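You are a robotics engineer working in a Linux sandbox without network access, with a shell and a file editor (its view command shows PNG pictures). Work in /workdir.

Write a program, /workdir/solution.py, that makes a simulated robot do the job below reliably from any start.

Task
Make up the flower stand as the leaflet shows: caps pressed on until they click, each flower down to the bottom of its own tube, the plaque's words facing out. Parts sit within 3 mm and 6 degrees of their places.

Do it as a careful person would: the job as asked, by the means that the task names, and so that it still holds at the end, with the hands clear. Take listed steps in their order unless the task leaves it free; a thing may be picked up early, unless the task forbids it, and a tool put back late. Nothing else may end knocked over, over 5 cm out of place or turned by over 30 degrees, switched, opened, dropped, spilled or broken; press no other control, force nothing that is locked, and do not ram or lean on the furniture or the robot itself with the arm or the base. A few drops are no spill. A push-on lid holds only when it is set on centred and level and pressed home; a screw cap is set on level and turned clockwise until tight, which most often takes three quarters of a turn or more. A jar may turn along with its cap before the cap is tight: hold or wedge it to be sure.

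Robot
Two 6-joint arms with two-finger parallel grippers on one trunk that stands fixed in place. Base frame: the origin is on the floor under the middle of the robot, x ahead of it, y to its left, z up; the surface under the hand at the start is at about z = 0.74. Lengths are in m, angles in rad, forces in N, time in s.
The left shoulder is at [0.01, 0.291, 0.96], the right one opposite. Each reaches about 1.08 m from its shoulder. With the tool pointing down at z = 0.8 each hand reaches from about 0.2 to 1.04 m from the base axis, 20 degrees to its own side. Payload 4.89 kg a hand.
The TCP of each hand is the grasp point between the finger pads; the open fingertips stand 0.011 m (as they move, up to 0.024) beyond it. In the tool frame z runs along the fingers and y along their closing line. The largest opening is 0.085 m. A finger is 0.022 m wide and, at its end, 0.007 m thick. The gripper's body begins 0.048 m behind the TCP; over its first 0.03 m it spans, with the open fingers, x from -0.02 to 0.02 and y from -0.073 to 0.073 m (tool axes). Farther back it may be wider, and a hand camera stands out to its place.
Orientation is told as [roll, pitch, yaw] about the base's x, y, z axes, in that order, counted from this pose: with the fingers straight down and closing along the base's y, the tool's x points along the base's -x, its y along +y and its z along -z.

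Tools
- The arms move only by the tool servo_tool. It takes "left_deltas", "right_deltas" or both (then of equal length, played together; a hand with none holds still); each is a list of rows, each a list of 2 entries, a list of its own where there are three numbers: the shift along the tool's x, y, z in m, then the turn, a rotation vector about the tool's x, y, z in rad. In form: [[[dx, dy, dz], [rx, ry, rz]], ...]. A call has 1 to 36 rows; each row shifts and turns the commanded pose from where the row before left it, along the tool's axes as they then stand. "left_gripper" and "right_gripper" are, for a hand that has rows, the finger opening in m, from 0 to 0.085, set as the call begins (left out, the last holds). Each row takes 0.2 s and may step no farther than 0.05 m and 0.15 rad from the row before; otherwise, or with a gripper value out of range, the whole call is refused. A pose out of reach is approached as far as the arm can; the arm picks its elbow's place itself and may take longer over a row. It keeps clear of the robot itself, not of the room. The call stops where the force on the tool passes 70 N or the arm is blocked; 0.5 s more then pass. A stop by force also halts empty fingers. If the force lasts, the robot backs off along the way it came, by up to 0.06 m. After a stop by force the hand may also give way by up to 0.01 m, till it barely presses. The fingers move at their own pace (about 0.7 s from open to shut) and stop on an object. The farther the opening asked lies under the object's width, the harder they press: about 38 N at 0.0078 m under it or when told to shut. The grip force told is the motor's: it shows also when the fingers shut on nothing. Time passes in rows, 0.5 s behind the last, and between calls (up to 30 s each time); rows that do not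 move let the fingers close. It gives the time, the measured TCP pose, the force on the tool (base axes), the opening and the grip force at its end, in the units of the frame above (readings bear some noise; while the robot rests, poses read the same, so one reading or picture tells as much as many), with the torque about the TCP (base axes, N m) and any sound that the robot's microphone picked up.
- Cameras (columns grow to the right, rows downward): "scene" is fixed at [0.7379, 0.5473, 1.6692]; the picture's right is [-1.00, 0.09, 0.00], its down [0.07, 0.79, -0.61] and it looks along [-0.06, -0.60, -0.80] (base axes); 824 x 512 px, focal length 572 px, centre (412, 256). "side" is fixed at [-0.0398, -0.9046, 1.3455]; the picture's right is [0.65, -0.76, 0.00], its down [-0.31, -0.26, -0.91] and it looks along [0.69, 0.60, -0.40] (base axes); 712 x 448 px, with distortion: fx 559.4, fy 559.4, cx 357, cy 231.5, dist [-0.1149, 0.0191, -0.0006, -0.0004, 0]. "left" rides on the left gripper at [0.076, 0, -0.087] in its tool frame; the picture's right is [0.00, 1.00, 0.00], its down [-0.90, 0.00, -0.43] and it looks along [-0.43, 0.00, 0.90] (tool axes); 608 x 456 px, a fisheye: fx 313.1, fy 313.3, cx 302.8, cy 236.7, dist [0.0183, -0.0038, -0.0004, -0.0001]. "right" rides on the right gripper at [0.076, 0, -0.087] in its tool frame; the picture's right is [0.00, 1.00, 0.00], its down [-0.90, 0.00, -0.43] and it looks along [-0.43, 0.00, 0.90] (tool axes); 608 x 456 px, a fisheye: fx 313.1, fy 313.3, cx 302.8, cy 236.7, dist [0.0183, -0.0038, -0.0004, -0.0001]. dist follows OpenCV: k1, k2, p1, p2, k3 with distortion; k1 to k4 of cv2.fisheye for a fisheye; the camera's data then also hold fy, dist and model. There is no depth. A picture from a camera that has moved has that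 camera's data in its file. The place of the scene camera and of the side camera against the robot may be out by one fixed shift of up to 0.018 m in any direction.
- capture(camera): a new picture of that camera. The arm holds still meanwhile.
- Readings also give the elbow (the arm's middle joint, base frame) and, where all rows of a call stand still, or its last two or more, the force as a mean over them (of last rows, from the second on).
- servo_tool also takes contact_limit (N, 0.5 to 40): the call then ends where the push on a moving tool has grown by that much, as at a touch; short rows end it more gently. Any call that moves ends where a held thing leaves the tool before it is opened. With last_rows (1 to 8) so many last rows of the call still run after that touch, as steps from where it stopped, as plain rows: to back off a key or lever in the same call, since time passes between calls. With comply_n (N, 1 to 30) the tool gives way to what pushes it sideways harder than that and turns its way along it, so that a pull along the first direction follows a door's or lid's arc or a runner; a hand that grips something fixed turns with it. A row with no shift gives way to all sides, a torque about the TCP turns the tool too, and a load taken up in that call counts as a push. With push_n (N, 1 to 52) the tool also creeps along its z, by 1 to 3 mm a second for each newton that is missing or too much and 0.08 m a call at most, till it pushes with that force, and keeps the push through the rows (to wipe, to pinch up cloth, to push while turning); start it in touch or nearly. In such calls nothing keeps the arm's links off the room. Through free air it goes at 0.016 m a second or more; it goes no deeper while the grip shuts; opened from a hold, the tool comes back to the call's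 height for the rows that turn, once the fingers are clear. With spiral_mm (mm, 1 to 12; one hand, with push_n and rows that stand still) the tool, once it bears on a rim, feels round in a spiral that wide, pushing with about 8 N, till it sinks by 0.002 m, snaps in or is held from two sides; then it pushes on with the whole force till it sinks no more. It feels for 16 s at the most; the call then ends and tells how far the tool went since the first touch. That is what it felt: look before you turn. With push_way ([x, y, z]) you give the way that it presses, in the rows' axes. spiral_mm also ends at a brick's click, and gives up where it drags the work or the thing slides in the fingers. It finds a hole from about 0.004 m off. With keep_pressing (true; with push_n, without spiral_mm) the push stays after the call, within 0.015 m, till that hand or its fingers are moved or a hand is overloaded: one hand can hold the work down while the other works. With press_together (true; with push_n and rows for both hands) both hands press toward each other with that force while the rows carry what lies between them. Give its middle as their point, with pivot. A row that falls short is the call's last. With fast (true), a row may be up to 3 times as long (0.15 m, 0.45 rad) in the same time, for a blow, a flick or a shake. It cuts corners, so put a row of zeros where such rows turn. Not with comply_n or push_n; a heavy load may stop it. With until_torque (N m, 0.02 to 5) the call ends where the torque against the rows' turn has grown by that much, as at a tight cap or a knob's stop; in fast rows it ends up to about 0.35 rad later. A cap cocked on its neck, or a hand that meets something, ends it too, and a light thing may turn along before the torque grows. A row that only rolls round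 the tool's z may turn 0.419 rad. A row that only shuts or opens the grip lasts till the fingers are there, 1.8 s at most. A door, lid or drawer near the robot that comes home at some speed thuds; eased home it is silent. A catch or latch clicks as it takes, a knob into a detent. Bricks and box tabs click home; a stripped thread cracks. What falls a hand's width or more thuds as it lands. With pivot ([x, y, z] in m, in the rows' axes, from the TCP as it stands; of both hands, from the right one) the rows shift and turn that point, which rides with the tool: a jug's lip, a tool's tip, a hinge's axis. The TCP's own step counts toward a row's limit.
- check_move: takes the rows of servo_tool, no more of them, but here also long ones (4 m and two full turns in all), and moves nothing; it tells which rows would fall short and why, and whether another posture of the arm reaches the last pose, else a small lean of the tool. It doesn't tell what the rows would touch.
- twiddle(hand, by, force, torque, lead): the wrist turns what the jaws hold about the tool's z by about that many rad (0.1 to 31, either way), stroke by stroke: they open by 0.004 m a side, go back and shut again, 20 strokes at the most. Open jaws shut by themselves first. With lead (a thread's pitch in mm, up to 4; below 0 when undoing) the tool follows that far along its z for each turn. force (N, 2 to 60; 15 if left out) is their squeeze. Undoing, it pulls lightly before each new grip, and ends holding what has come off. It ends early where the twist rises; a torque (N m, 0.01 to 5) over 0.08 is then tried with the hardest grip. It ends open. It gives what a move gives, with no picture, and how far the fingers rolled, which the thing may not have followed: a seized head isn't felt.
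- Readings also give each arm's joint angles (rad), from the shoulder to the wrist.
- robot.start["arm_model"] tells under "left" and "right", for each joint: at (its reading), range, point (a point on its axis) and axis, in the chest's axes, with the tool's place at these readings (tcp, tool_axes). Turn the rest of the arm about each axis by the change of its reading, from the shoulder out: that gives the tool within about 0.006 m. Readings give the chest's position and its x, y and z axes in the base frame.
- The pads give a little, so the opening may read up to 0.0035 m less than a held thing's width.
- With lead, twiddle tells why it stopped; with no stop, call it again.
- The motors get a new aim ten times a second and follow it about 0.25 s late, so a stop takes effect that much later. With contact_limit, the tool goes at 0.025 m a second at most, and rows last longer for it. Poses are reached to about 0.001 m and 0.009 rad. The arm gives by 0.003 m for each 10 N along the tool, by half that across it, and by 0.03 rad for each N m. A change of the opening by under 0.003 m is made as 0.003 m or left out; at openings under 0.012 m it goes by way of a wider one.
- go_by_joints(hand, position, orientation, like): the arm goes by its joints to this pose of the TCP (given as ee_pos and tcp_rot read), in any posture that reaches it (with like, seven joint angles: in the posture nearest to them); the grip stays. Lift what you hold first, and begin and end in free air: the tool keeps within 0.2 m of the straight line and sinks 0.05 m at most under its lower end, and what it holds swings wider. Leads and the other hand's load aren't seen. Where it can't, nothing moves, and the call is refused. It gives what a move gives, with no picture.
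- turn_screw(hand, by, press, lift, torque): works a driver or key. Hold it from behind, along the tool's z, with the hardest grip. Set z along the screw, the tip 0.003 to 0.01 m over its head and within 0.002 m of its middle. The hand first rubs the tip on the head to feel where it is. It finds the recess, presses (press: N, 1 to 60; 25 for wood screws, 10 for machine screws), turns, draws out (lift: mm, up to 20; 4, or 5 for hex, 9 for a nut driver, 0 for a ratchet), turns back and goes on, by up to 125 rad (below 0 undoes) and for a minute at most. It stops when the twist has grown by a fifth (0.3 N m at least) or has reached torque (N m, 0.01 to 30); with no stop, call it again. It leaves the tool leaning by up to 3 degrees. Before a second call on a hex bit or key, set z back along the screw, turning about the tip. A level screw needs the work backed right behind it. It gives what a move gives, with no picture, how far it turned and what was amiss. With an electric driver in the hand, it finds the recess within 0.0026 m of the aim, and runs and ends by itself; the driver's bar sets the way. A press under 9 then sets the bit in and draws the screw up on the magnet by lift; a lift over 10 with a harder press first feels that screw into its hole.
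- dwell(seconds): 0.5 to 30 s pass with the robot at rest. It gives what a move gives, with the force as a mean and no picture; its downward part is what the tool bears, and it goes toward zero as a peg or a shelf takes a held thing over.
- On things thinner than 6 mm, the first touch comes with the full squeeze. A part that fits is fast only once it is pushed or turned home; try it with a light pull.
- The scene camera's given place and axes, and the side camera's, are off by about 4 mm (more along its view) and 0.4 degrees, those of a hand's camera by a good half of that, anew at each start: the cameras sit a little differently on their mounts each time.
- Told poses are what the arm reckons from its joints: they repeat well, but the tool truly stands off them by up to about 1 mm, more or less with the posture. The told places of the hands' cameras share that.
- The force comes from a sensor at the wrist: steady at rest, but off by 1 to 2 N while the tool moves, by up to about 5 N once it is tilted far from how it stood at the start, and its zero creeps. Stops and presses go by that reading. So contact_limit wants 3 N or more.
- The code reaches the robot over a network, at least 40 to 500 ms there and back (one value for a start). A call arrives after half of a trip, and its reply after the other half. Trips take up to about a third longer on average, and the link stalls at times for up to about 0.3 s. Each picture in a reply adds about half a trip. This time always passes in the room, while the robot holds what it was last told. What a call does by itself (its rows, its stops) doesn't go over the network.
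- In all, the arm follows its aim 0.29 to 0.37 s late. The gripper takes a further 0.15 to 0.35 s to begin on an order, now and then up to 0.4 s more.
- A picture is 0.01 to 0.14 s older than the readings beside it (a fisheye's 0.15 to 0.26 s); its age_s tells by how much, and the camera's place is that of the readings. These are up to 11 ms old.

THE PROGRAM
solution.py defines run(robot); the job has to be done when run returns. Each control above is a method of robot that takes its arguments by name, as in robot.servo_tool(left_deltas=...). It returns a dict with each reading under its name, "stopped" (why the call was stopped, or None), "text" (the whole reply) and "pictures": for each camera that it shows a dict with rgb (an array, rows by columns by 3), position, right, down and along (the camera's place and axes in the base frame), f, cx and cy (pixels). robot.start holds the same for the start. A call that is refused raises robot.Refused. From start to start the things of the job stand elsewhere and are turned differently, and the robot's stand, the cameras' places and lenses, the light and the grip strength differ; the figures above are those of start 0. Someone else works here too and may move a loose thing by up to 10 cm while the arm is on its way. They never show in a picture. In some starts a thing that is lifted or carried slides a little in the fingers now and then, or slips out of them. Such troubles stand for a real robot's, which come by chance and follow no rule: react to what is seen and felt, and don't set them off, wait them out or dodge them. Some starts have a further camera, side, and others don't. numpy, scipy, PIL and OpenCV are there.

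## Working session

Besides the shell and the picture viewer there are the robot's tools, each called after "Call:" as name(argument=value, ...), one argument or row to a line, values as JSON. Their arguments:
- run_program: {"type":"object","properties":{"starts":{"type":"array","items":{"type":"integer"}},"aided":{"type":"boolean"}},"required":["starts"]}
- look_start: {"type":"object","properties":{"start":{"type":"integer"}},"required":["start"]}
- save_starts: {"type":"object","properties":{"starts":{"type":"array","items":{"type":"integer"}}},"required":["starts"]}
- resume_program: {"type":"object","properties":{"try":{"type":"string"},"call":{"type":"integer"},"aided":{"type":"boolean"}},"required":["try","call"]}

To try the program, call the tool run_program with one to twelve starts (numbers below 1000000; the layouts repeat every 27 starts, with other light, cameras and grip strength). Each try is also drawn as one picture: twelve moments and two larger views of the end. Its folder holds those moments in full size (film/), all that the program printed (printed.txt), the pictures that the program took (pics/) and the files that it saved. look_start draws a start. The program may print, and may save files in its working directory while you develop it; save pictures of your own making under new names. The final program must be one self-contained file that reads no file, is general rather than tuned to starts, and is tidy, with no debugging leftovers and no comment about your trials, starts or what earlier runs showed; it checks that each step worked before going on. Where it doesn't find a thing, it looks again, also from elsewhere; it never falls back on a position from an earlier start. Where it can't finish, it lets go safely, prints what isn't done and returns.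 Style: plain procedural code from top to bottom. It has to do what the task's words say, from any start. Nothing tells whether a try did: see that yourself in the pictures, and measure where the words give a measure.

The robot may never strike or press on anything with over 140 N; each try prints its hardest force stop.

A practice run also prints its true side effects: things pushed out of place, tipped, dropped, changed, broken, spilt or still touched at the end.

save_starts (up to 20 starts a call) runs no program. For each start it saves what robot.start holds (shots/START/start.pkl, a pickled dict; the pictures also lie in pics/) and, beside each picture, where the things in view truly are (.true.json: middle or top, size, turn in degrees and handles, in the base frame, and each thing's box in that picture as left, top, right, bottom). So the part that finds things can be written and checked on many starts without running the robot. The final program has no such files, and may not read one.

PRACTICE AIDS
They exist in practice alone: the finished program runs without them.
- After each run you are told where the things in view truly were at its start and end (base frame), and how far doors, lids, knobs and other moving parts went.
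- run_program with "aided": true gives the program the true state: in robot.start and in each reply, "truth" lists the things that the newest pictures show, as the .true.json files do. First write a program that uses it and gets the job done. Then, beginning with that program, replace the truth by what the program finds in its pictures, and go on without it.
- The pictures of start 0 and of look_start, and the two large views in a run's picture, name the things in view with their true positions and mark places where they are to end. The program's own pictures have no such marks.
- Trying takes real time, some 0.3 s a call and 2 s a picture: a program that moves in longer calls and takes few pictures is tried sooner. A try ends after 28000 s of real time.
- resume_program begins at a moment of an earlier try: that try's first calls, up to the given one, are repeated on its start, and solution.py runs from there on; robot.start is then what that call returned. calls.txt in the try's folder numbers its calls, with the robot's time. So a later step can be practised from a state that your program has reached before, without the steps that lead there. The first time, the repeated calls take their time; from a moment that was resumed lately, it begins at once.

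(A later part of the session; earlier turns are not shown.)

Call:
run_program(
  starts=[68,122,65,92,1,2,3,4,6,7,8,9],
)

```text
start 68: the program ran to its end; ended at 510 s after 229 calls; force stops 0; side effects: none; picture: runs/048_start68/film.png
truly, at the start (base frame, m): slate stand base middle [0.7, -0.097, 0.752], turned -93.0 degrees; stand post middle [0.857, 0.392, 0.78], turned -86.0 degrees; stand post middle [0.829, -0.067, 0.78], turned -151.0 degrees; top rail middle [0.576, -0.012, 0.746], turned -92.0 degrees; water tube middle [0.826, 0.324, 0.805], turned -84.0 degrees; short rose middle [0.72, -0.453, 0.752], turned 36.0 degrees; water tube middle [0.832, 0.264, 0.805], turned -84.0 degrees; short daisy middle [0.688, -0.63, 0.754], turned 61.0 degrees; water tube middle [0.838, 0.205, 0.805], turned -84.0 degrees; short gerbera middle [0.574, -0.432, 0.755], turned -62.0 degrees; water tube middle [0.844, 0.145, 0.805], turned -84.0 degrees; short carnation middle [1.081, -0.227, 0.834], turned -53.0 degrees; gift plaque middle [0.564, -0.247, 0.772], turned -95.0 degrees; tube cap middle [0.916, 0.244, 0.747], turned -16.0 degrees; tube cap middle [0.62, 0.234, 0.747], turned 36.0 degrees; tube cap middle [0.466, 0.166, 0.747], turned -71.0 degrees
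truly, at the end (base frame, m): slate stand base middle [0.7, -0.097, 0.752], turned -93.0 degrees; stand post middle [0.857, 0.392, 0.78], turned -86.0 degrees; stand post middle [0.829, -0.067, 0.78], turned -151.0 degrees; top rail middle [0.576, -0.012, 0.746], turned -92.0 degrees; water tube middle [0.826, 0.324, 0.805], turned -84.0 degrees; short rose middle [0.72, -0.453, 0.752], turned 36.0 degrees; water tube middle [0.832, 0.264, 0.805], turned -84.0 degrees; short daisy middle [0.688, -0.63, 0.754], turned 61.0 degrees; water tube middle [0.838, 0.205, 0.805], turned -84.0 degrees; short gerbera middle [0.574, -0.432, 0.755], turned -62.0 degrees; water tube middle [0.844, 0.145, 0.805], turned -84.0 degrees; short carnation middle [0.383, -0.005, 0.755], turned 166.0 degrees; gift plaque middle [0.564, -0.247, 0.772], turned -95.0 degrees; tube cap middle [0.916, 0.244, 0.747], turned -16.0 degrees; tube cap middle [0.62, 0.234, 0.747], turned 36.0 degrees; tube cap middle [0.466, 0.166, 0.747], turned -71.0 degrees
tip [ 1.148 -0.213  0.918] head [ 1.026 -0.238  0.761] None
head 6.2 [ 72. 64. 120.] [6.1 1.7] head 7.3 [ 71. 63. 123.] [5.5 2.9] drawn [-0.019 -0.056 -0. ] 31.1
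tip [ 1.148 -0.36   0.88 ] head [ 1.028 -0.251  0.763] 1.58
laid down
placed 0 cpu 112 MB 413 |

start 122: the program ran to its end; ended at 679 s after 357 calls; force stops 0; side effects: none; picture: runs/048_start122/film.png
truly, at the start (base frame, m): slate stand base middle [0.7, -0.097, 0.752], turned -93.0 degrees; stand post middle [0.857, 0.392, 0.78], turned -86.0 degrees; stand post middle [0.829, -0.067, 0.78], turned -151.0 degrees; top rail middle [0.576, -0.012, 0.746], turned -92.0 degrees; water tube middle [0.826, 0.324, 0.805], turned -84.0 degrees; short rose middle [0.72, -0.453, 0.752], turned 36.0 degrees; water tube middle [0.832, 0.264, 0.805], turned -84.0 degrees; short daisy middle [0.688, -0.63, 0.754], turned 61.0 degrees; water tube middle [0.838, 0.205, 0.805], turned -84.0 degrees; short gerbera middle [0.574, -0.432, 0.755], turned -62.0 degrees; water tube middle [0.844, 0.145, 0.805], turned -84.0 degrees; short carnation middle [1.081, -0.227, 0.834], turned -53.0 degrees; gift plaque middle [0.564, -0.247, 0.772], turned -95.0 degrees; tube cap middle [0.916, 0.244, 0.747], turned -16.0 degrees; tube cap middle [0.62, 0.234, 0.747], turned 36.0 degrees; tube cap middle [0.466, 0.166, 0.747], turned -71.0 degrees
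truly, at the end (base frame, m): slate stand base middle [0.7, -0.097, 0.752], turned -93.0 degrees; stand post middle [0.857, 0.392, 0.78], turned -86.0 degrees; stand post middle [0.829, -0.067, 0.78], turned -151.0 degrees; top rail middle [0.576, -0.012, 0.746], turned -92.0 degrees; water tube middle [0.826, 0.324, 0.805], turned -84.0 degrees; short rose middle [0.72, -0.453, 0.752], turned 36.0 degrees; water tube middle [0.832, 0.264, 0.805], turned -84.0 degrees; short daisy middle [0.688, -0.63, 0.754], turned 61.0 degrees; water tube middle [0.838, 0.205, 0.805], turned -84.0 degrees; short gerbera middle [0.574, -0.432, 0.755], turned -62.0 degrees; water tube middle [0.844, 0.145, 0.805], turned -84.0 degrees; short carnation middle [0.38, -0.168, 0.754], turned 63.0 degrees; gift plaque middle [0.564, -0.247, 0.772], turned -95.0 degrees; tube cap middle [0.916, 0.244, 0.747], turned -16.0 degrees; tube cap middle [0.62, 0.234, 0.747], turned 36.0 degrees; tube cap middle [0.466, 0.166, 0.747], turned -71.0 degrees
tip [ 1.148 -0.214  0.917] head [ 1.026 -0.239  0.76 ] None
head 6.9 [ 72. 64. 122.] [7. 2.3] head 4.9 [ 73. 62. 124.] [ 5.3 -0. ] drawn [-0.03 -0.053 0.002] 24.3
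tip [ 1.158 -0.417  0.709] head [ 1.011 -0.316  0.8  ] 0.96
TROUBLE the carnation is not in the fingers
tip [ 1.157 -0.407  0.706] head [ 1.007 -0.321  0.806] 1.37
TROUBLE the carnation is not in the fingers
tip [ 1.158 -0.4    0.699] head [ 1.011 -0.301  0.792] 1.48
laid down
placed 0 cpu 128 MB 417 |

start 65: the program ran to its end; ended at 96 s after 45 calls; force stops 1, the hardest at 70 N; side effects: ts daisy is still touched; picture: runs/048_start65/film.png
truly, at the start (base frame, m): slate stand base middle [0.743, 0.016, 0.752], turned -91.0 degrees; stand post middle [0.472, 0.104, 0.78], turned -51.0 degrees; stand post middle [0.869, 0.001, 0.78], turned 17.0 degrees; top rail middle [0.628, 0.017, 0.746], turned -90.0 degrees; water tube middle [0.909, 0.414, 0.805], turned -90.0 degrees; short rose middle [1.025, -0.363, 0.752], turned -146.0 degrees; water tube middle [0.909, 0.354, 0.805], turned -90.0 degrees; short daisy middle [0.946, -0.317, 0.836], turned -69.0 degrees; water tube middle [0.908, 0.294, 0.805], turned -90.0 degrees; short gerbera middle [0.73, -0.4, 0.755], turned -70.0 degrees; water tube middle [0.908, 0.234, 0.805], turned -90.0 degrees; short carnation middle [1.106, -0.082, 0.755], turned 139.0 degrees; gift plaque middle [0.764, -0.216, 0.772], turned -94.0 degrees; tube cap middle [0.69, 0.41, 0.747], turned -23.0 degrees; tube cap middle [0.733, 0.465, 0.747], turned 88.0 degrees; tube cap middle [0.746, 0.545, 0.747], turned -35.0 degrees
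truly, at the end (base frame, m): slate stand base middle [0.743, 0.016, 0.752], turned -91.0 degrees; stand post middle [0.472, 0.104, 0.78], turned -51.0 degrees; stand post middle [0.869, 0.001, 0.78], turned 17.0 degrees; top rail middle [0.628, 0.017, 0.746], turned -90.0 degrees; water tube middle [0.909, 0.414, 0.805], turned -90.0 degrees; short rose middle [1.025, -0.363, 0.752], turned -146.0 degrees; water tube middle [0.909, 0.354, 0.805], turned -90.0 degrees; short daisy middle [0.946, -0.317, 0.835], turned -69.0 degrees; water tube middle [0.908, 0.294, 0.805], turned -90.0 degrees; short gerbera middle [0.73, -0.4, 0.755], turned -70.0 degrees; water tube middle [0.908, 0.234, 0.805], turned -90.0 degrees; short carnation middle [1.106, -0.082, 0.755], turned 139.0 degrees; gift plaque middle [0.764, -0.216, 0.772], turned -94.0 degrees; tube cap middle [0.69, 0.41, 0.747], turned -23.0 degrees; tube cap middle [0.733, 0.465, 0.747], turned 88.0 degrees; tube cap middle [0.746, 0.545, 0.747], turned -35.0 degrees
placed 0 cpu 36 MB 321 | CRASH Traceback (most recent call last):
  File "solution.py", line 2219, in run
    _run(_Counted(robot))
    ~~~~^^^^^^^^^^^^^^^^^
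  File "solution.py", line 2282, in _run
    survey()
    ~~~~~~^^

start 92: the program ran to its end; ended at 887 s after 430 calls; force stops 0; side effects: none; picture: runs/048_start92/film.png
truly, at the start (base frame, m): slate stand base middle [0.743, 0.016, 0.752], turned -91.0 degrees; stand post middle [0.472, 0.104, 0.78], turned -51.0 degrees; stand post middle [0.869, 0.001, 0.78], turned 17.0 degrees; top rail middle [0.628, 0.017, 0.746], turned -90.0 degrees; water tube middle [0.909, 0.414, 0.805], turned -90.0 degrees; short rose middle [1.025, -0.363, 0.752], turned -146.0 degrees; water tube middle [0.909, 0.354, 0.805], turned -90.0 degrees; short daisy middle [0.946, -0.317, 0.836], turned -69.0 degrees; water tube middle [0.908, 0.294, 0.805], turned -90.0 degrees; short gerbera middle [0.73, -0.4, 0.755], turned -70.0 degrees; water tube middle [0.908, 0.234, 0.805], turned -90.0 degrees; short carnation middle [1.106, -0.082, 0.755], turned 139.0 degrees; gift plaque middle [0.764, -0.216, 0.772], turned -94.0 degrees; tube cap middle [0.69, 0.41, 0.747], turned -23.0 degrees; tube cap middle [0.733, 0.465, 0.747], turned 88.0 degrees; tube cap middle [0.746, 0.545, 0.747], turned -35.0 degrees
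truly, at the end (base frame, m): slate stand base middle [0.743, 0.016, 0.752], turned -91.0 degrees; stand post middle [0.472, 0.104, 0.78], turned -51.0 degrees; stand post middle [0.869, 0.001, 0.78], turned 17.0 degrees; top rail middle [0.628, 0.017, 0.746], turned -90.0 degrees; water tube middle [0.909, 0.414, 0.805], turned -90.0 degrees; short rose middle [1.077, -0.343, 0.753], turned 147.0 degrees; water tube middle [0.909, 0.354, 0.805], turned -90.0 degrees; short daisy middle [0.628, -0.208, 0.755], turned -129.0 degrees; water tube middle [0.908, 0.294, 0.805], turned -90.0 degrees; short gerbera middle [0.73, -0.4, 0.755], turned -70.0 degrees; water tube middle [0.908, 0.234, 0.805], turned -90.0 degrees; short carnation middle [0.392, -0.084, 0.755], turned 38.0 degrees; gift plaque middle [0.764, -0.216, 0.772], turned -94.0 degrees; tube cap middle [0.69, 0.41, 0.747], turned -23.0 degrees; tube cap middle [0.733, 0.465, 0.747], turned 88.0 degrees; tube cap middle [0.746, 0.545, 0.747], turned -35.0 degrees
TROUBLE stopped in row 27 (right hand): the held thing left the tool
TROUBLE stopped in row 4 (right hand): the held thing left the tool
tip [ 1.189 -0.013  0.744] head [ 1.033 -0.137  0.766] None
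head 8.4 [ 58. 47. -180.] [ 9. -0.] head 7.6 [ 60. 45. -180.] [ 8.9 -0.2] grip 45.5 4.0 drawn [-0.026 -0.097 0.005] 1.3
tip [ 1.167 -0.114  0.745] head [ 1.007 -0.232  0.766] 0.88
laid down
placed 0 cpu 178 MB 404 |

start 1: the program ran to its end; ended at 160 s after 83 calls; force stops 0; side effects: none; picture: runs/048_start1/film.png
truly, at the start (base frame, m): slate stand base middle [0.62, -0.053, 0.752], turned -87.0 degrees; stand post middle [0.693, 0.451, 0.78], turned -114.0 degrees; stand post middle [0.351, 0.169, 0.78], turned 3.0 degrees; top rail middle [0.509, 0.01, 0.746], turned -96.0 degrees; water tube middle [0.744, 0.383, 0.805], turned -87.0 degrees; short rose middle [0.469, -0.274, 0.752], turned 167.0 degrees; water tube middle [0.747, 0.323, 0.805], turned -87.0 degrees; short daisy middle [0.849, -0.434, 0.754], turned 180.0 degrees; water tube middle [0.751, 0.263, 0.805], turned -87.0 degrees; short gerbera middle [0.682, -0.548, 0.755], turned -24.0 degrees; water tube middle [0.754, 0.204, 0.805], turned -87.0 degrees; short carnation middle [0.617, -0.471, 0.754], turned 177.0 degrees; gift plaque middle [0.595, -0.29, 0.772], turned -83.0 degrees; tube cap middle [0.664, 0.36, 0.747], turned 157.0 degrees; tube cap middle [0.526, 0.214, 0.747], turned -156.0 degrees; tube cap middle [0.429, 0.064, 0.747], turned 3.0 degrees
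truly, at the end (base frame, m): slate stand base middle [0.62, -0.053, 0.752], turned -87.0 degrees; stand post middle [0.693, 0.451, 0.78], turned -114.0 degrees; stand post middle [0.351, 0.169, 0.78], turned 3.0 degrees; top rail middle [0.509, 0.01, 0.746], turned -96.0 degrees; water tube middle [0.744, 0.383, 0.805], turned -87.0 degrees; short rose middle [0.469, -0.274, 0.752], turned 167.0 degrees; water tube middle [0.747, 0.323, 0.805], turned -87.0 degrees; short daisy middle [0.849, -0.434, 0.754], turned 180.0 degrees; water tube middle [0.751, 0.263, 0.805], turned -87.0 degrees; short gerbera middle [0.682, -0.548, 0.755], turned -24.0 degrees; water tube middle [0.754, 0.204, 0.805], turned -87.0 degrees; short carnation middle [0.617, -0.471, 0.754], turned 177.0 degrees; gift plaque middle [0.52, -0.105, 0.753], turned -155.0 degrees; tube cap middle [0.664, 0.36, 0.747], turned 157.0 degrees; tube cap middle [0.526, 0.214, 0.747], turned -156.0 degrees; tube cap middle [0.429, 0.064, 0.747], turned 3.0 degrees
DROPPED 0.6 62 [ 0.585 -0.149  0.932]
[array([ 0.594, -0.29 ,  0.772])] 1
placed 0 cpu 56 MB 357 |

start 2: the program ran to its end; ended at 153 s after 83 calls; force stops 0; side effects: none; picture: runs/048_start2/film.png
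truly, at the start (base frame, m): slate stand base middle [0.607, 0.053, 0.752], turned -92.0 degrees; stand post middle [0.502, 0.438, 0.78], turned -102.0 degrees; stand post middle [0.569, 0.26, 0.78], turned -161.0 degrees; top rail middle [0.471, -0.04, 0.746], turned 86.0 degrees; water tube middle [0.739, 0.38, 0.805], turned -84.0 degrees; short rose middle [0.485, -0.211, 0.752], turned -73.0 degrees; water tube middle [0.744, 0.321, 0.805], turned -84.0 degrees; short daisy middle [0.861, -0.454, 0.754], turned -169.0 degrees; water tube middle [0.75, 0.261, 0.805], turned -84.0 degrees; short gerbera middle [0.547, -0.412, 0.755], turned 141.0 degrees; water tube middle [0.756, 0.201, 0.805], turned -84.0 degrees; short carnation middle [0.759, -0.07, 0.754], turned -151.0 degrees; gift plaque middle [0.616, -0.211, 0.772], turned -103.0 degrees; tube cap middle [0.469, 0.362, 0.747], turned -115.0 degrees; tube cap middle [0.51, 0.213, 0.747], turned -31.0 degrees; tube cap middle [0.829, 0.43, 0.747], turned 90.0 degrees
truly, at the end (base frame, m): slate stand base middle [0.607, 0.053, 0.752], turned -92.0 degrees; stand post middle [0.502, 0.438, 0.78], turned -102.0 degrees; stand post middle [0.569, 0.26, 0.78], turned -161.0 degrees; top rail middle [0.471, -0.04, 0.746], turned 86.0 degrees; water tube middle [0.739, 0.38, 0.805], turned -84.0 degrees; short rose middle [0.485, -0.211, 0.752], turned -73.0 degrees; water tube middle [0.744, 0.321, 0.805], turned -84.0 degrees; short daisy middle [0.861, -0.454, 0.754], turned -169.0 degrees; water tube middle [0.75, 0.261, 0.805], turned -84.0 degrees; short gerbera middle [0.547, -0.412, 0.755], turned 141.0 degrees; water tube middle [0.756, 0.201, 0.805], turned -84.0 degrees; short carnation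 middle [0.759, -0.07, 0.754], turned -151.0 degrees; gift plaque middle [0.623, -0.209, 0.761], turned -176.0 degrees; tube cap middle [0.469, 0.362, 0.747], turned -115.0 degrees; tube cap middle [0.51, 0.213, 0.747], turned -31.0 degrees; tube cap middle [0.829, 0.43, 0.747], turned 90.0 degrees
DROPPED 0.3 62 [ 0.602 -0.139  0.939]
[array([0.729, 0.205, 0.768])] 0
placed 0 cpu 51 MB 359 |

start 3: the program ran to its end; ended at 282 s after 137 calls; force stops 0; side effects: none; picture: runs/048_start3/film.png
truly, at the start (base frame, m): slate stand base middle [0.61, -0.057, 0.752], turned -91.0 degrees; stand post middle [0.9, 0.21, 0.78], turned 128.0 degrees; stand post middle [0.461, 0.308, 0.78], turned -32.0 degrees; top rail middle [0.428, -0.222, 0.746], turned 72.0 degrees; water tube middle [0.746, 0.319, 0.805], turned -96.0 degrees; short rose middle [0.578, -0.464, 0.752], turned -100.0 degrees; water tube middle [0.74, 0.259, 0.805], turned -96.0 degrees; short daisy middle [0.858, -0.438, 0.754], turned 2.0 degrees; water tube middle [0.734, 0.199, 0.805], turned -96.0 degrees; short gerbera middle [0.806, -0.381, 0.755], turned 77.0 degrees; water tube middle [0.728, 0.14, 0.805], turned -96.0 degrees; short carnation middle [0.757, -0.163, 0.755], turned 143.0 degrees; gift plaque middle [0.549, -0.336, 0.772], turned -100.0 degrees; tube cap middle [0.773, -0.048, 0.747], turned 85.0 degrees; tube cap middle [0.695, -0.083, 0.747], turned 59.0 degrees; tube cap middle [0.489, -0.011, 0.747], turned -1.0 degrees
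truly, at the end (base frame, m): slate stand base middle [0.61, -0.057, 0.752], turned -91.0 degrees; stand post middle [0.9, 0.21, 0.78], turned 128.0 degrees; stand post middle [0.461, 0.308, 0.78], turned -32.0 degrees; top rail middle [0.428, -0.222, 0.746], turned 72.0 degrees; water tube middle [0.746, 0.319, 0.805], turned -96.0 degrees; short rose middle [0.578, -0.464, 0.752], turned -100.0 degrees; water tube middle [0.74, 0.259, 0.805], turned -96.0 degrees; short daisy middle [0.858, -0.438, 0.754], turned 2.0 degrees; water tube middle [0.734, 0.199, 0.805], turned -96.0 degrees; short gerbera middle [0.806, -0.381, 0.755], turned 77.0 degrees; water tube middle [0.728, 0.14, 0.805], turned -96.0 degrees; short carnation middle [0.757, -0.163, 0.755], turned 143.0 degrees; gift plaque middle [0.509, -0.339, 0.753], turned -100.0 degrees; tube cap middle [0.773, -0.048, 0.747], turned 85.0 degrees; tube cap middle [0.695, -0.083, 0.747], turned 59.0 degrees; tube cap middle [0.489, -0.011, 0.747], turned -1.0 degrees
DROPPED 0.0 61 [ 0.551 -0.34   0.851]
[] 0
placed 0 cpu 78 MB 362 |

start 4: the program ran to its end; ended at 137 s after 82 calls; force stops 0; side effects: none; picture: runs/048_start4/film.png
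truly, at the start (base frame, m): slate stand base middle [0.759, 0.016, 0.752], turned -89.0 degrees; stand post middle [0.908, 0.166, 0.78], turned 176.0 degrees; stand post middle [0.545, 0.169, 0.78], turned -86.0 degrees; top rail middle [0.651, -0.088, 0.746], turned 98.0 degrees; water tube middle [0.903, 0.445, 0.805], turned -90.0 degrees; short rose middle [0.883, -0.099, 0.752], turned 43.0 degrees; water tube middle [0.903, 0.385, 0.805], turned -90.0 degrees; short daisy middle [0.91, -0.461, 0.754], turned 144.0 degrees; water tube middle [0.902, 0.325, 0.805], turned -90.0 degrees; short gerbera middle [0.743, -0.448, 0.755], turned 148.0 degrees; water tube middle [0.902, 0.265, 0.805], turned -90.0 degrees; short carnation middle [1.02, -0.338, 0.754], turned -162.0 degrees; gift plaque middle [0.747, -0.258, 0.772], turned -76.0 degrees; tube cap middle [0.6, 0.114, 0.747], turned 16.0 degrees; tube cap middle [0.644, 0.174, 0.747], turned -90.0 degrees; tube cap middle [0.975, 0.3, 0.747], turned 23.0 degrees
truly, at the end (base frame, m): slate stand base middle [0.759, 0.016, 0.752], turned -89.0 degrees; stand post middle [0.908, 0.166, 0.78], turned 176.0 degrees; stand post middle [0.545, 0.169, 0.78], turned -86.0 degrees; top rail middle [0.651, -0.088, 0.746], turned 98.0 degrees; water tube middle [0.903, 0.445, 0.805], turned -90.0 degrees; short rose middle [0.883, -0.099, 0.752], turned 43.0 degrees; water tube middle [0.903, 0.385, 0.805], turned -90.0 degrees; short daisy middle [0.91, -0.461, 0.754], turned 144.0 degrees; water tube middle [0.902, 0.325, 0.805], turned -90.0 degrees; short gerbera middle [0.743, -0.448, 0.755], turned 148.0 degrees; water tube middle [0.902, 0.265, 0.805], turned -90.0 degrees; short carnation middle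 [1.02, -0.338, 0.754], turned -162.0 degrees; gift plaque middle [0.697, -0.092, 0.761], turned -71.0 degrees; tube cap middle [0.6, 0.114, 0.747], turned 16.0 degrees; tube cap middle [0.644, 0.174, 0.747], turned -90.0 degrees; tube cap middle [0.975, 0.3, 0.747], turned 23.0 degrees
DROPPED 0.6 61 [ 0.732 -0.105  0.925]
[array([ 0.746, -0.258,  0.772])] 1
placed 0 cpu 52 MB 356 |

start 6: the program ran to its end; ended at 170 s after 84 calls; force stops 0; side effects: none; picture: runs/048_start6/film.png
truly, at the start (base frame, m): slate stand base middle [0.666, -0.145, 0.752], turned -91.0 degrees; stand post middle [0.816, -0.026, 0.78], turned 127.0 degrees; stand post middle [0.758, 0.393, 0.78], turned 67.0 degrees; top rail middle [0.553, -0.115, 0.746], turned -89.0 degrees; water tube middle [0.769, 0.297, 0.805], turned -86.0 degrees; short rose middle [0.413, -0.32, 0.752], turned 131.0 degrees; water tube middle [0.772, 0.237, 0.805], turned -86.0 degrees; short daisy middle [0.797, -0.638, 0.754], turned -84.0 degrees; water tube middle [0.776, 0.177, 0.805], turned -86.0 degrees; short gerbera middle [0.635, -0.575, 0.755], turned 84.0 degrees; water tube middle [0.78, 0.117, 0.805], turned -86.0 degrees; short carnation middle [0.883, -0.537, 0.755], turned 14.0 degrees; gift plaque middle [0.691, -0.388, 0.772], turned -71.0 degrees; tube cap middle [0.572, 0.205, 0.747], turned -111.0 degrees; tube cap middle [0.755, -0.136, 0.747], turned 172.0 degrees; tube cap middle [0.632, 0.257, 0.747], turned -16.0 degrees
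truly, at the end (base frame, m): slate stand base middle [0.666, -0.145, 0.752], turned -91.0 degrees; stand post middle [0.816, -0.026, 0.78], turned 127.0 degrees; stand post middle [0.758, 0.393, 0.78], turned 67.0 degrees; top rail middle [0.553, -0.115, 0.746], turned -89.0 degrees; water tube middle [0.769, 0.297, 0.805], turned -86.0 degrees; short rose middle [0.413, -0.32, 0.752], turned 131.0 degrees; water tube middle [0.772, 0.237, 0.805], turned -86.0 degrees; short daisy middle [0.797, -0.638, 0.754], turned -84.0 degrees; water tube middle [0.776, 0.177, 0.805], turned -86.0 degrees; short gerbera middle [0.635, -0.575, 0.755], turned 84.0 degrees; water tube middle [0.78, 0.117, 0.805], turned -86.0 degrees; short carnation middle [0.883, -0.537, 0.755], turned 14.0 degrees; gift plaque middle [0.69, -0.317, 0.765], turned -62.0 degrees; tube cap middle [0.572, 0.205, 0.747], turned -111.0 degrees; tube cap middle [0.755, -0.136, 0.747], turned 172.0 degrees; tube cap middle [0.632, 0.257, 0.747], turned -16.0 degrees
DROPPED 0.3 63 [ 0.664 -0.316  0.89 ]
[array([ 0.691, -0.388,  0.772])] 1
placed 0 cpu 51 MB 357 |

start 7: the program ran to its end; ended at 139 s after 83 calls; force stops 0; side effects: none; picture: runs/048_start7/film.png
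truly, at the start (base frame, m): slate stand base middle [0.61, 0.094, 0.752], turned -83.0 degrees; stand post middle [0.494, 0.479, 0.78], turned -100.0 degrees; stand post middle [0.557, 0.404, 0.78], turned -168.0 degrees; top rail middle [0.477, -0.022, 0.746], turned -84.0 degrees; water tube middle [0.752, 0.497, 0.805], turned -99.0 degrees; short rose middle [0.462, -0.219, 0.752], turned 43.0 degrees; water tube middle [0.742, 0.438, 0.805], turned -99.0 degrees; short daisy middle [0.748, -0.464, 0.754], turned -99.0 degrees; water tube middle [0.733, 0.379, 0.805], turned -99.0 degrees; short gerbera middle [0.867, -0.22, 0.755], turned -121.0 degrees; water tube middle [0.723, 0.32, 0.805], turned -99.0 degrees; short carnation middle [0.726, 0.06, 0.755], turned 0.0 degrees; gift plaque middle [0.598, -0.172, 0.772], turned -95.0 degrees; tube cap middle [0.479, 0.324, 0.747], turned 37.0 degrees; tube cap middle [0.478, 0.408, 0.747], turned -71.0 degrees; tube cap middle [0.852, 0.483, 0.747], turned -156.0 degrees
truly, at the end (base frame, m): slate stand base middle [0.61, 0.094, 0.752], turned -83.0 degrees; stand post middle [0.494, 0.479, 0.78], turned -100.0 degrees; stand post middle [0.557, 0.404, 0.78], turned -168.0 degrees; top rail middle [0.477, -0.022, 0.746], turned -84.0 degrees; water tube middle [0.752, 0.497, 0.805], turned -99.0 degrees; short rose middle [0.462, -0.219, 0.752], turned 43.0 degrees; water tube middle [0.742, 0.438, 0.805], turned -99.0 degrees; short daisy middle [0.748, -0.464, 0.754], turned -99.0 degrees; water tube middle [0.733, 0.379, 0.805], turned -99.0 degrees; short gerbera middle [0.867, -0.22, 0.755], turned -121.0 degrees; water tube middle [0.723, 0.32, 0.805], turned -99.0 degrees; short carnation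 middle [0.726, 0.06, 0.755], turned 0.0 degrees; gift plaque middle [0.553, -0.168, 0.752], turned -105.0 degrees; tube cap middle [0.479, 0.324, 0.747], turned 37.0 degrees; tube cap middle [0.478, 0.408, 0.747], turned -71.0 degrees; tube cap middle [0.852, 0.483, 0.747], turned -156.0 degrees
DROPPED 0.0 62 [ 0.6   -0.172  0.85 ]
[array([ 0.598, -0.172,  0.772])] 1
placed 0 cpu 53 MB 360 |

start 8: the program ran to its end; ended at 155 s after 82 calls; force stops 0; side effects: none; picture: runs/048_start8/film.png
truly, at the start (base frame, m): slate stand base middle [0.696, -0.02, 0.752], turned -91.0 degrees; stand post middle [0.713, 0.45, 0.78], turned 82.0 degrees; stand post middle [0.838, -0.055, 0.78], turned -126.0 degrees; top rail middle [0.608, -0.03, 0.746], turned -90.0 degrees; water tube middle [0.839, 0.408, 0.805], turned -87.0 degrees; short rose middle [0.754, -0.391, 0.752], turned -179.0 degrees; water tube middle [0.843, 0.348, 0.805], turned -87.0 degrees; short daisy middle [0.632, -0.461, 0.754], turned -77.0 degrees; water tube middle [0.846, 0.288, 0.805], turned -87.0 degrees; short gerbera middle [0.931, -0.338, 0.755], turned 6.0 degrees; water tube middle [0.85, 0.228, 0.805], turned -87.0 degrees; short carnation middle [0.598, -0.23, 0.755], turned 97.0 degrees; gift plaque middle [0.684, -0.301, 0.772], turned -81.0 degrees; tube cap middle [0.83, 0.148, 0.747], turned 111.0 degrees; tube cap middle [0.601, 0.167, 0.747], turned 88.0 degrees; tube cap middle [0.509, -0.075, 0.747], turned 60.0 degrees
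truly, at the end (base frame, m): slate stand base middle [0.696, -0.02, 0.752], turned -91.0 degrees; stand post middle [0.713, 0.45, 0.78], turned 82.0 degrees; stand post middle [0.838, -0.055, 0.78], turned -126.0 degrees; top rail middle [0.608, -0.03, 0.746], turned -90.0 degrees; water tube middle [0.839, 0.408, 0.805], turned -87.0 degrees; short rose middle [0.754, -0.391, 0.752], turned -179.0 degrees; water tube middle [0.843, 0.348, 0.805], turned -87.0 degrees; short daisy middle [0.632, -0.461, 0.754], turned -77.0 degrees; water tube middle [0.846, 0.288, 0.805], turned -87.0 degrees; short gerbera middle [0.931, -0.338, 0.755], turned 6.0 degrees; water tube middle [0.85, 0.228, 0.805], turned -87.0 degrees; short carnation middle [0.598, -0.23, 0.755], turned 97.0 degrees; gift plaque middle [0.674, -0.018, 0.765], turned -117.0 degrees; tube cap middle [0.83, 0.148, 0.747], turned 111.0 degrees; tube cap middle [0.601, 0.167, 0.747], turned 88.0 degrees; tube cap middle [0.509, -0.075, 0.747], turned 60.0 degrees
DROPPED 1.0 61 [ 0.66  -0.018  0.891]
[array([ 0.684, -0.301,  0.772])] 1
placed 0 cpu 51 MB 360 |

start 9: the program ran to its end; ended at 147 s after 83 calls; force stops 0; side effects: none; picture: runs/048_start9/film.png
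truly, at the start (base frame, m): slate stand base middle [0.654, -0.065, 0.752], turned -93.0 degrees; stand post middle [0.488, 0.209, 0.78], turned -39.0 degrees; stand post middle [0.474, 0.13, 0.78], turned 87.0 degrees; top rail middle [0.771, -0.058, 0.746], turned -87.0 degrees; water tube middle [0.794, 0.374, 0.805], turned -95.0 degrees; short rose middle [0.666, -0.463, 0.752], turned 167.0 degrees; water tube middle [0.789, 0.315, 0.805], turned -95.0 degrees; short daisy middle [0.507, -0.271, 0.754], turned -167.0 degrees; water tube middle [0.783, 0.255, 0.805], turned -95.0 degrees; short gerbera middle [0.7, -0.604, 0.755], turned -32.0 degrees; water tube middle [0.778, 0.195, 0.805], turned -95.0 degrees; short carnation middle [0.716, -0.346, 0.755], turned -5.0 degrees; gift plaque middle [0.633, -0.36, 0.772], turned -90.0 degrees; tube cap middle [0.546, -0.02, 0.747], turned -148.0 degrees; tube cap middle [0.38, -0.065, 0.747], turned -22.0 degrees; tube cap middle [0.908, 0.133, 0.747], turned 99.0 degrees
truly, at the end (base frame, m): slate stand base middle [0.654, -0.065, 0.752], turned -93.0 degrees; stand post middle [0.488, 0.209, 0.78], turned -39.0 degrees; stand post middle [0.474, 0.13, 0.78], turned 87.0 degrees; top rail middle [0.771, -0.058, 0.746], turned -87.0 degrees; water tube middle [0.794, 0.374, 0.805], turned -95.0 degrees; short rose middle [0.666, -0.463, 0.752], turned 167.0 degrees; water tube middle [0.789, 0.315, 0.805], turned -95.0 degrees; short daisy middle [0.507, -0.271, 0.754], turned -167.0 degrees; water tube middle [0.783, 0.255, 0.805], turned -95.0 degrees; short gerbera middle [0.7, -0.604, 0.755], turned -32.0 degrees; water tube middle [0.778, 0.195, 0.805], turned -95.0 degrees; short carnation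 middle [0.716, -0.346, 0.755], turned -5.0 degrees; gift plaque middle [0.632, -0.076, 0.79], turned -96.0 degrees; tube cap middle [0.546, -0.02, 0.747], turned -148.0 degrees; tube cap middle [0.38, -0.065, 0.747], turned -22.0 degrees; tube cap middle [0.908, 0.133, 0.747], turned 99.0 degrees
DROPPED 1.0 62 [ 0.631 -0.075  0.892]
[array([ 0.633, -0.36 ,  0.772])] 1
placed 0 cpu 56 MB 354 |
```

```bash
cd /workdir; ls; ls src dev runs | head -150; wc -l src/*.py
```

```text
dev
pics
runs
shots
solution.py
src
start0
truth.py
dev:
base.py
build.sh
cal1.py
cam.py
col1.py
col2.py
col3.py
collect.py
debug.py
exp1.py
exp10.py
exp11.py
exp12.py
exp2.py
exp20.py
exp21.py
exp22.py
exp23.py
exp3.py
exp4.py
exp5.py
exp6.py
exp7.py
exp8.py
exp9.py
fit.py
helpers.py
kin.py
m1.py
mont.py
names.py
off.py
solution_043.py
solution_046.py
src_046
stats.py
sub.py
t1.py
t2.py
t3.py
t4.py
t5.py
t6.py
t_stock.py

runs:
003_start1
004_start0
005_start0
006_start0
007_start0
007_start11
008_start1
009_start3
010_start14
010_start16
010_start17
010_start20
010_start24
010_start25
010_start26
010_start27
010_start5
010_start9
011_start0
012_start0
013_start2
014_start1
014_start2
014_start3
014_start4
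015_start4
016_start4
017_start4
018_start1
018_start2
018_start3
018_start4
019_start2
020_start2
021_start2
022_start2
023_start2
024_start2
025_start2
026_start1
026_start2
026_start3
026_start4
027_start1
027_start2
027_start3
027_start4
028_start1
028_start10
028_start12
028_start3
028_start4
028_start6
028_start7
028_start8
029_start6
029_start7
030_start6
031_start1
031_start3
031_start4
031_start6
032_start1
033_start4
034_start4
035_start3
035_start4
035_start6
035_start7
036_start0
036_start13
036_start16
036_start17
036_start25
036_start26
036_start5
036_start9
037_start0
037_start13
037_start16
037_start26
038_start16
038_start26
039_start1
039_start16
039_start26
039_start3
040_start16
041_start28
041_start29
041_start35
041_start37
041_start39
041_start41
041_start42
041_start45
042_start43
042_start46
042_start47
042_start48
042_start49
042_start50
042_start62
   191 src/a_geometry.py
   101 src/b_models.py
   232 src/c_camera.py
   215 src/d_survey.py
   344 src/e_motion.py
   188 src/f_stock.py
   208 src/g_plan.py
   694 src/h_handle.py
  2173 total
```

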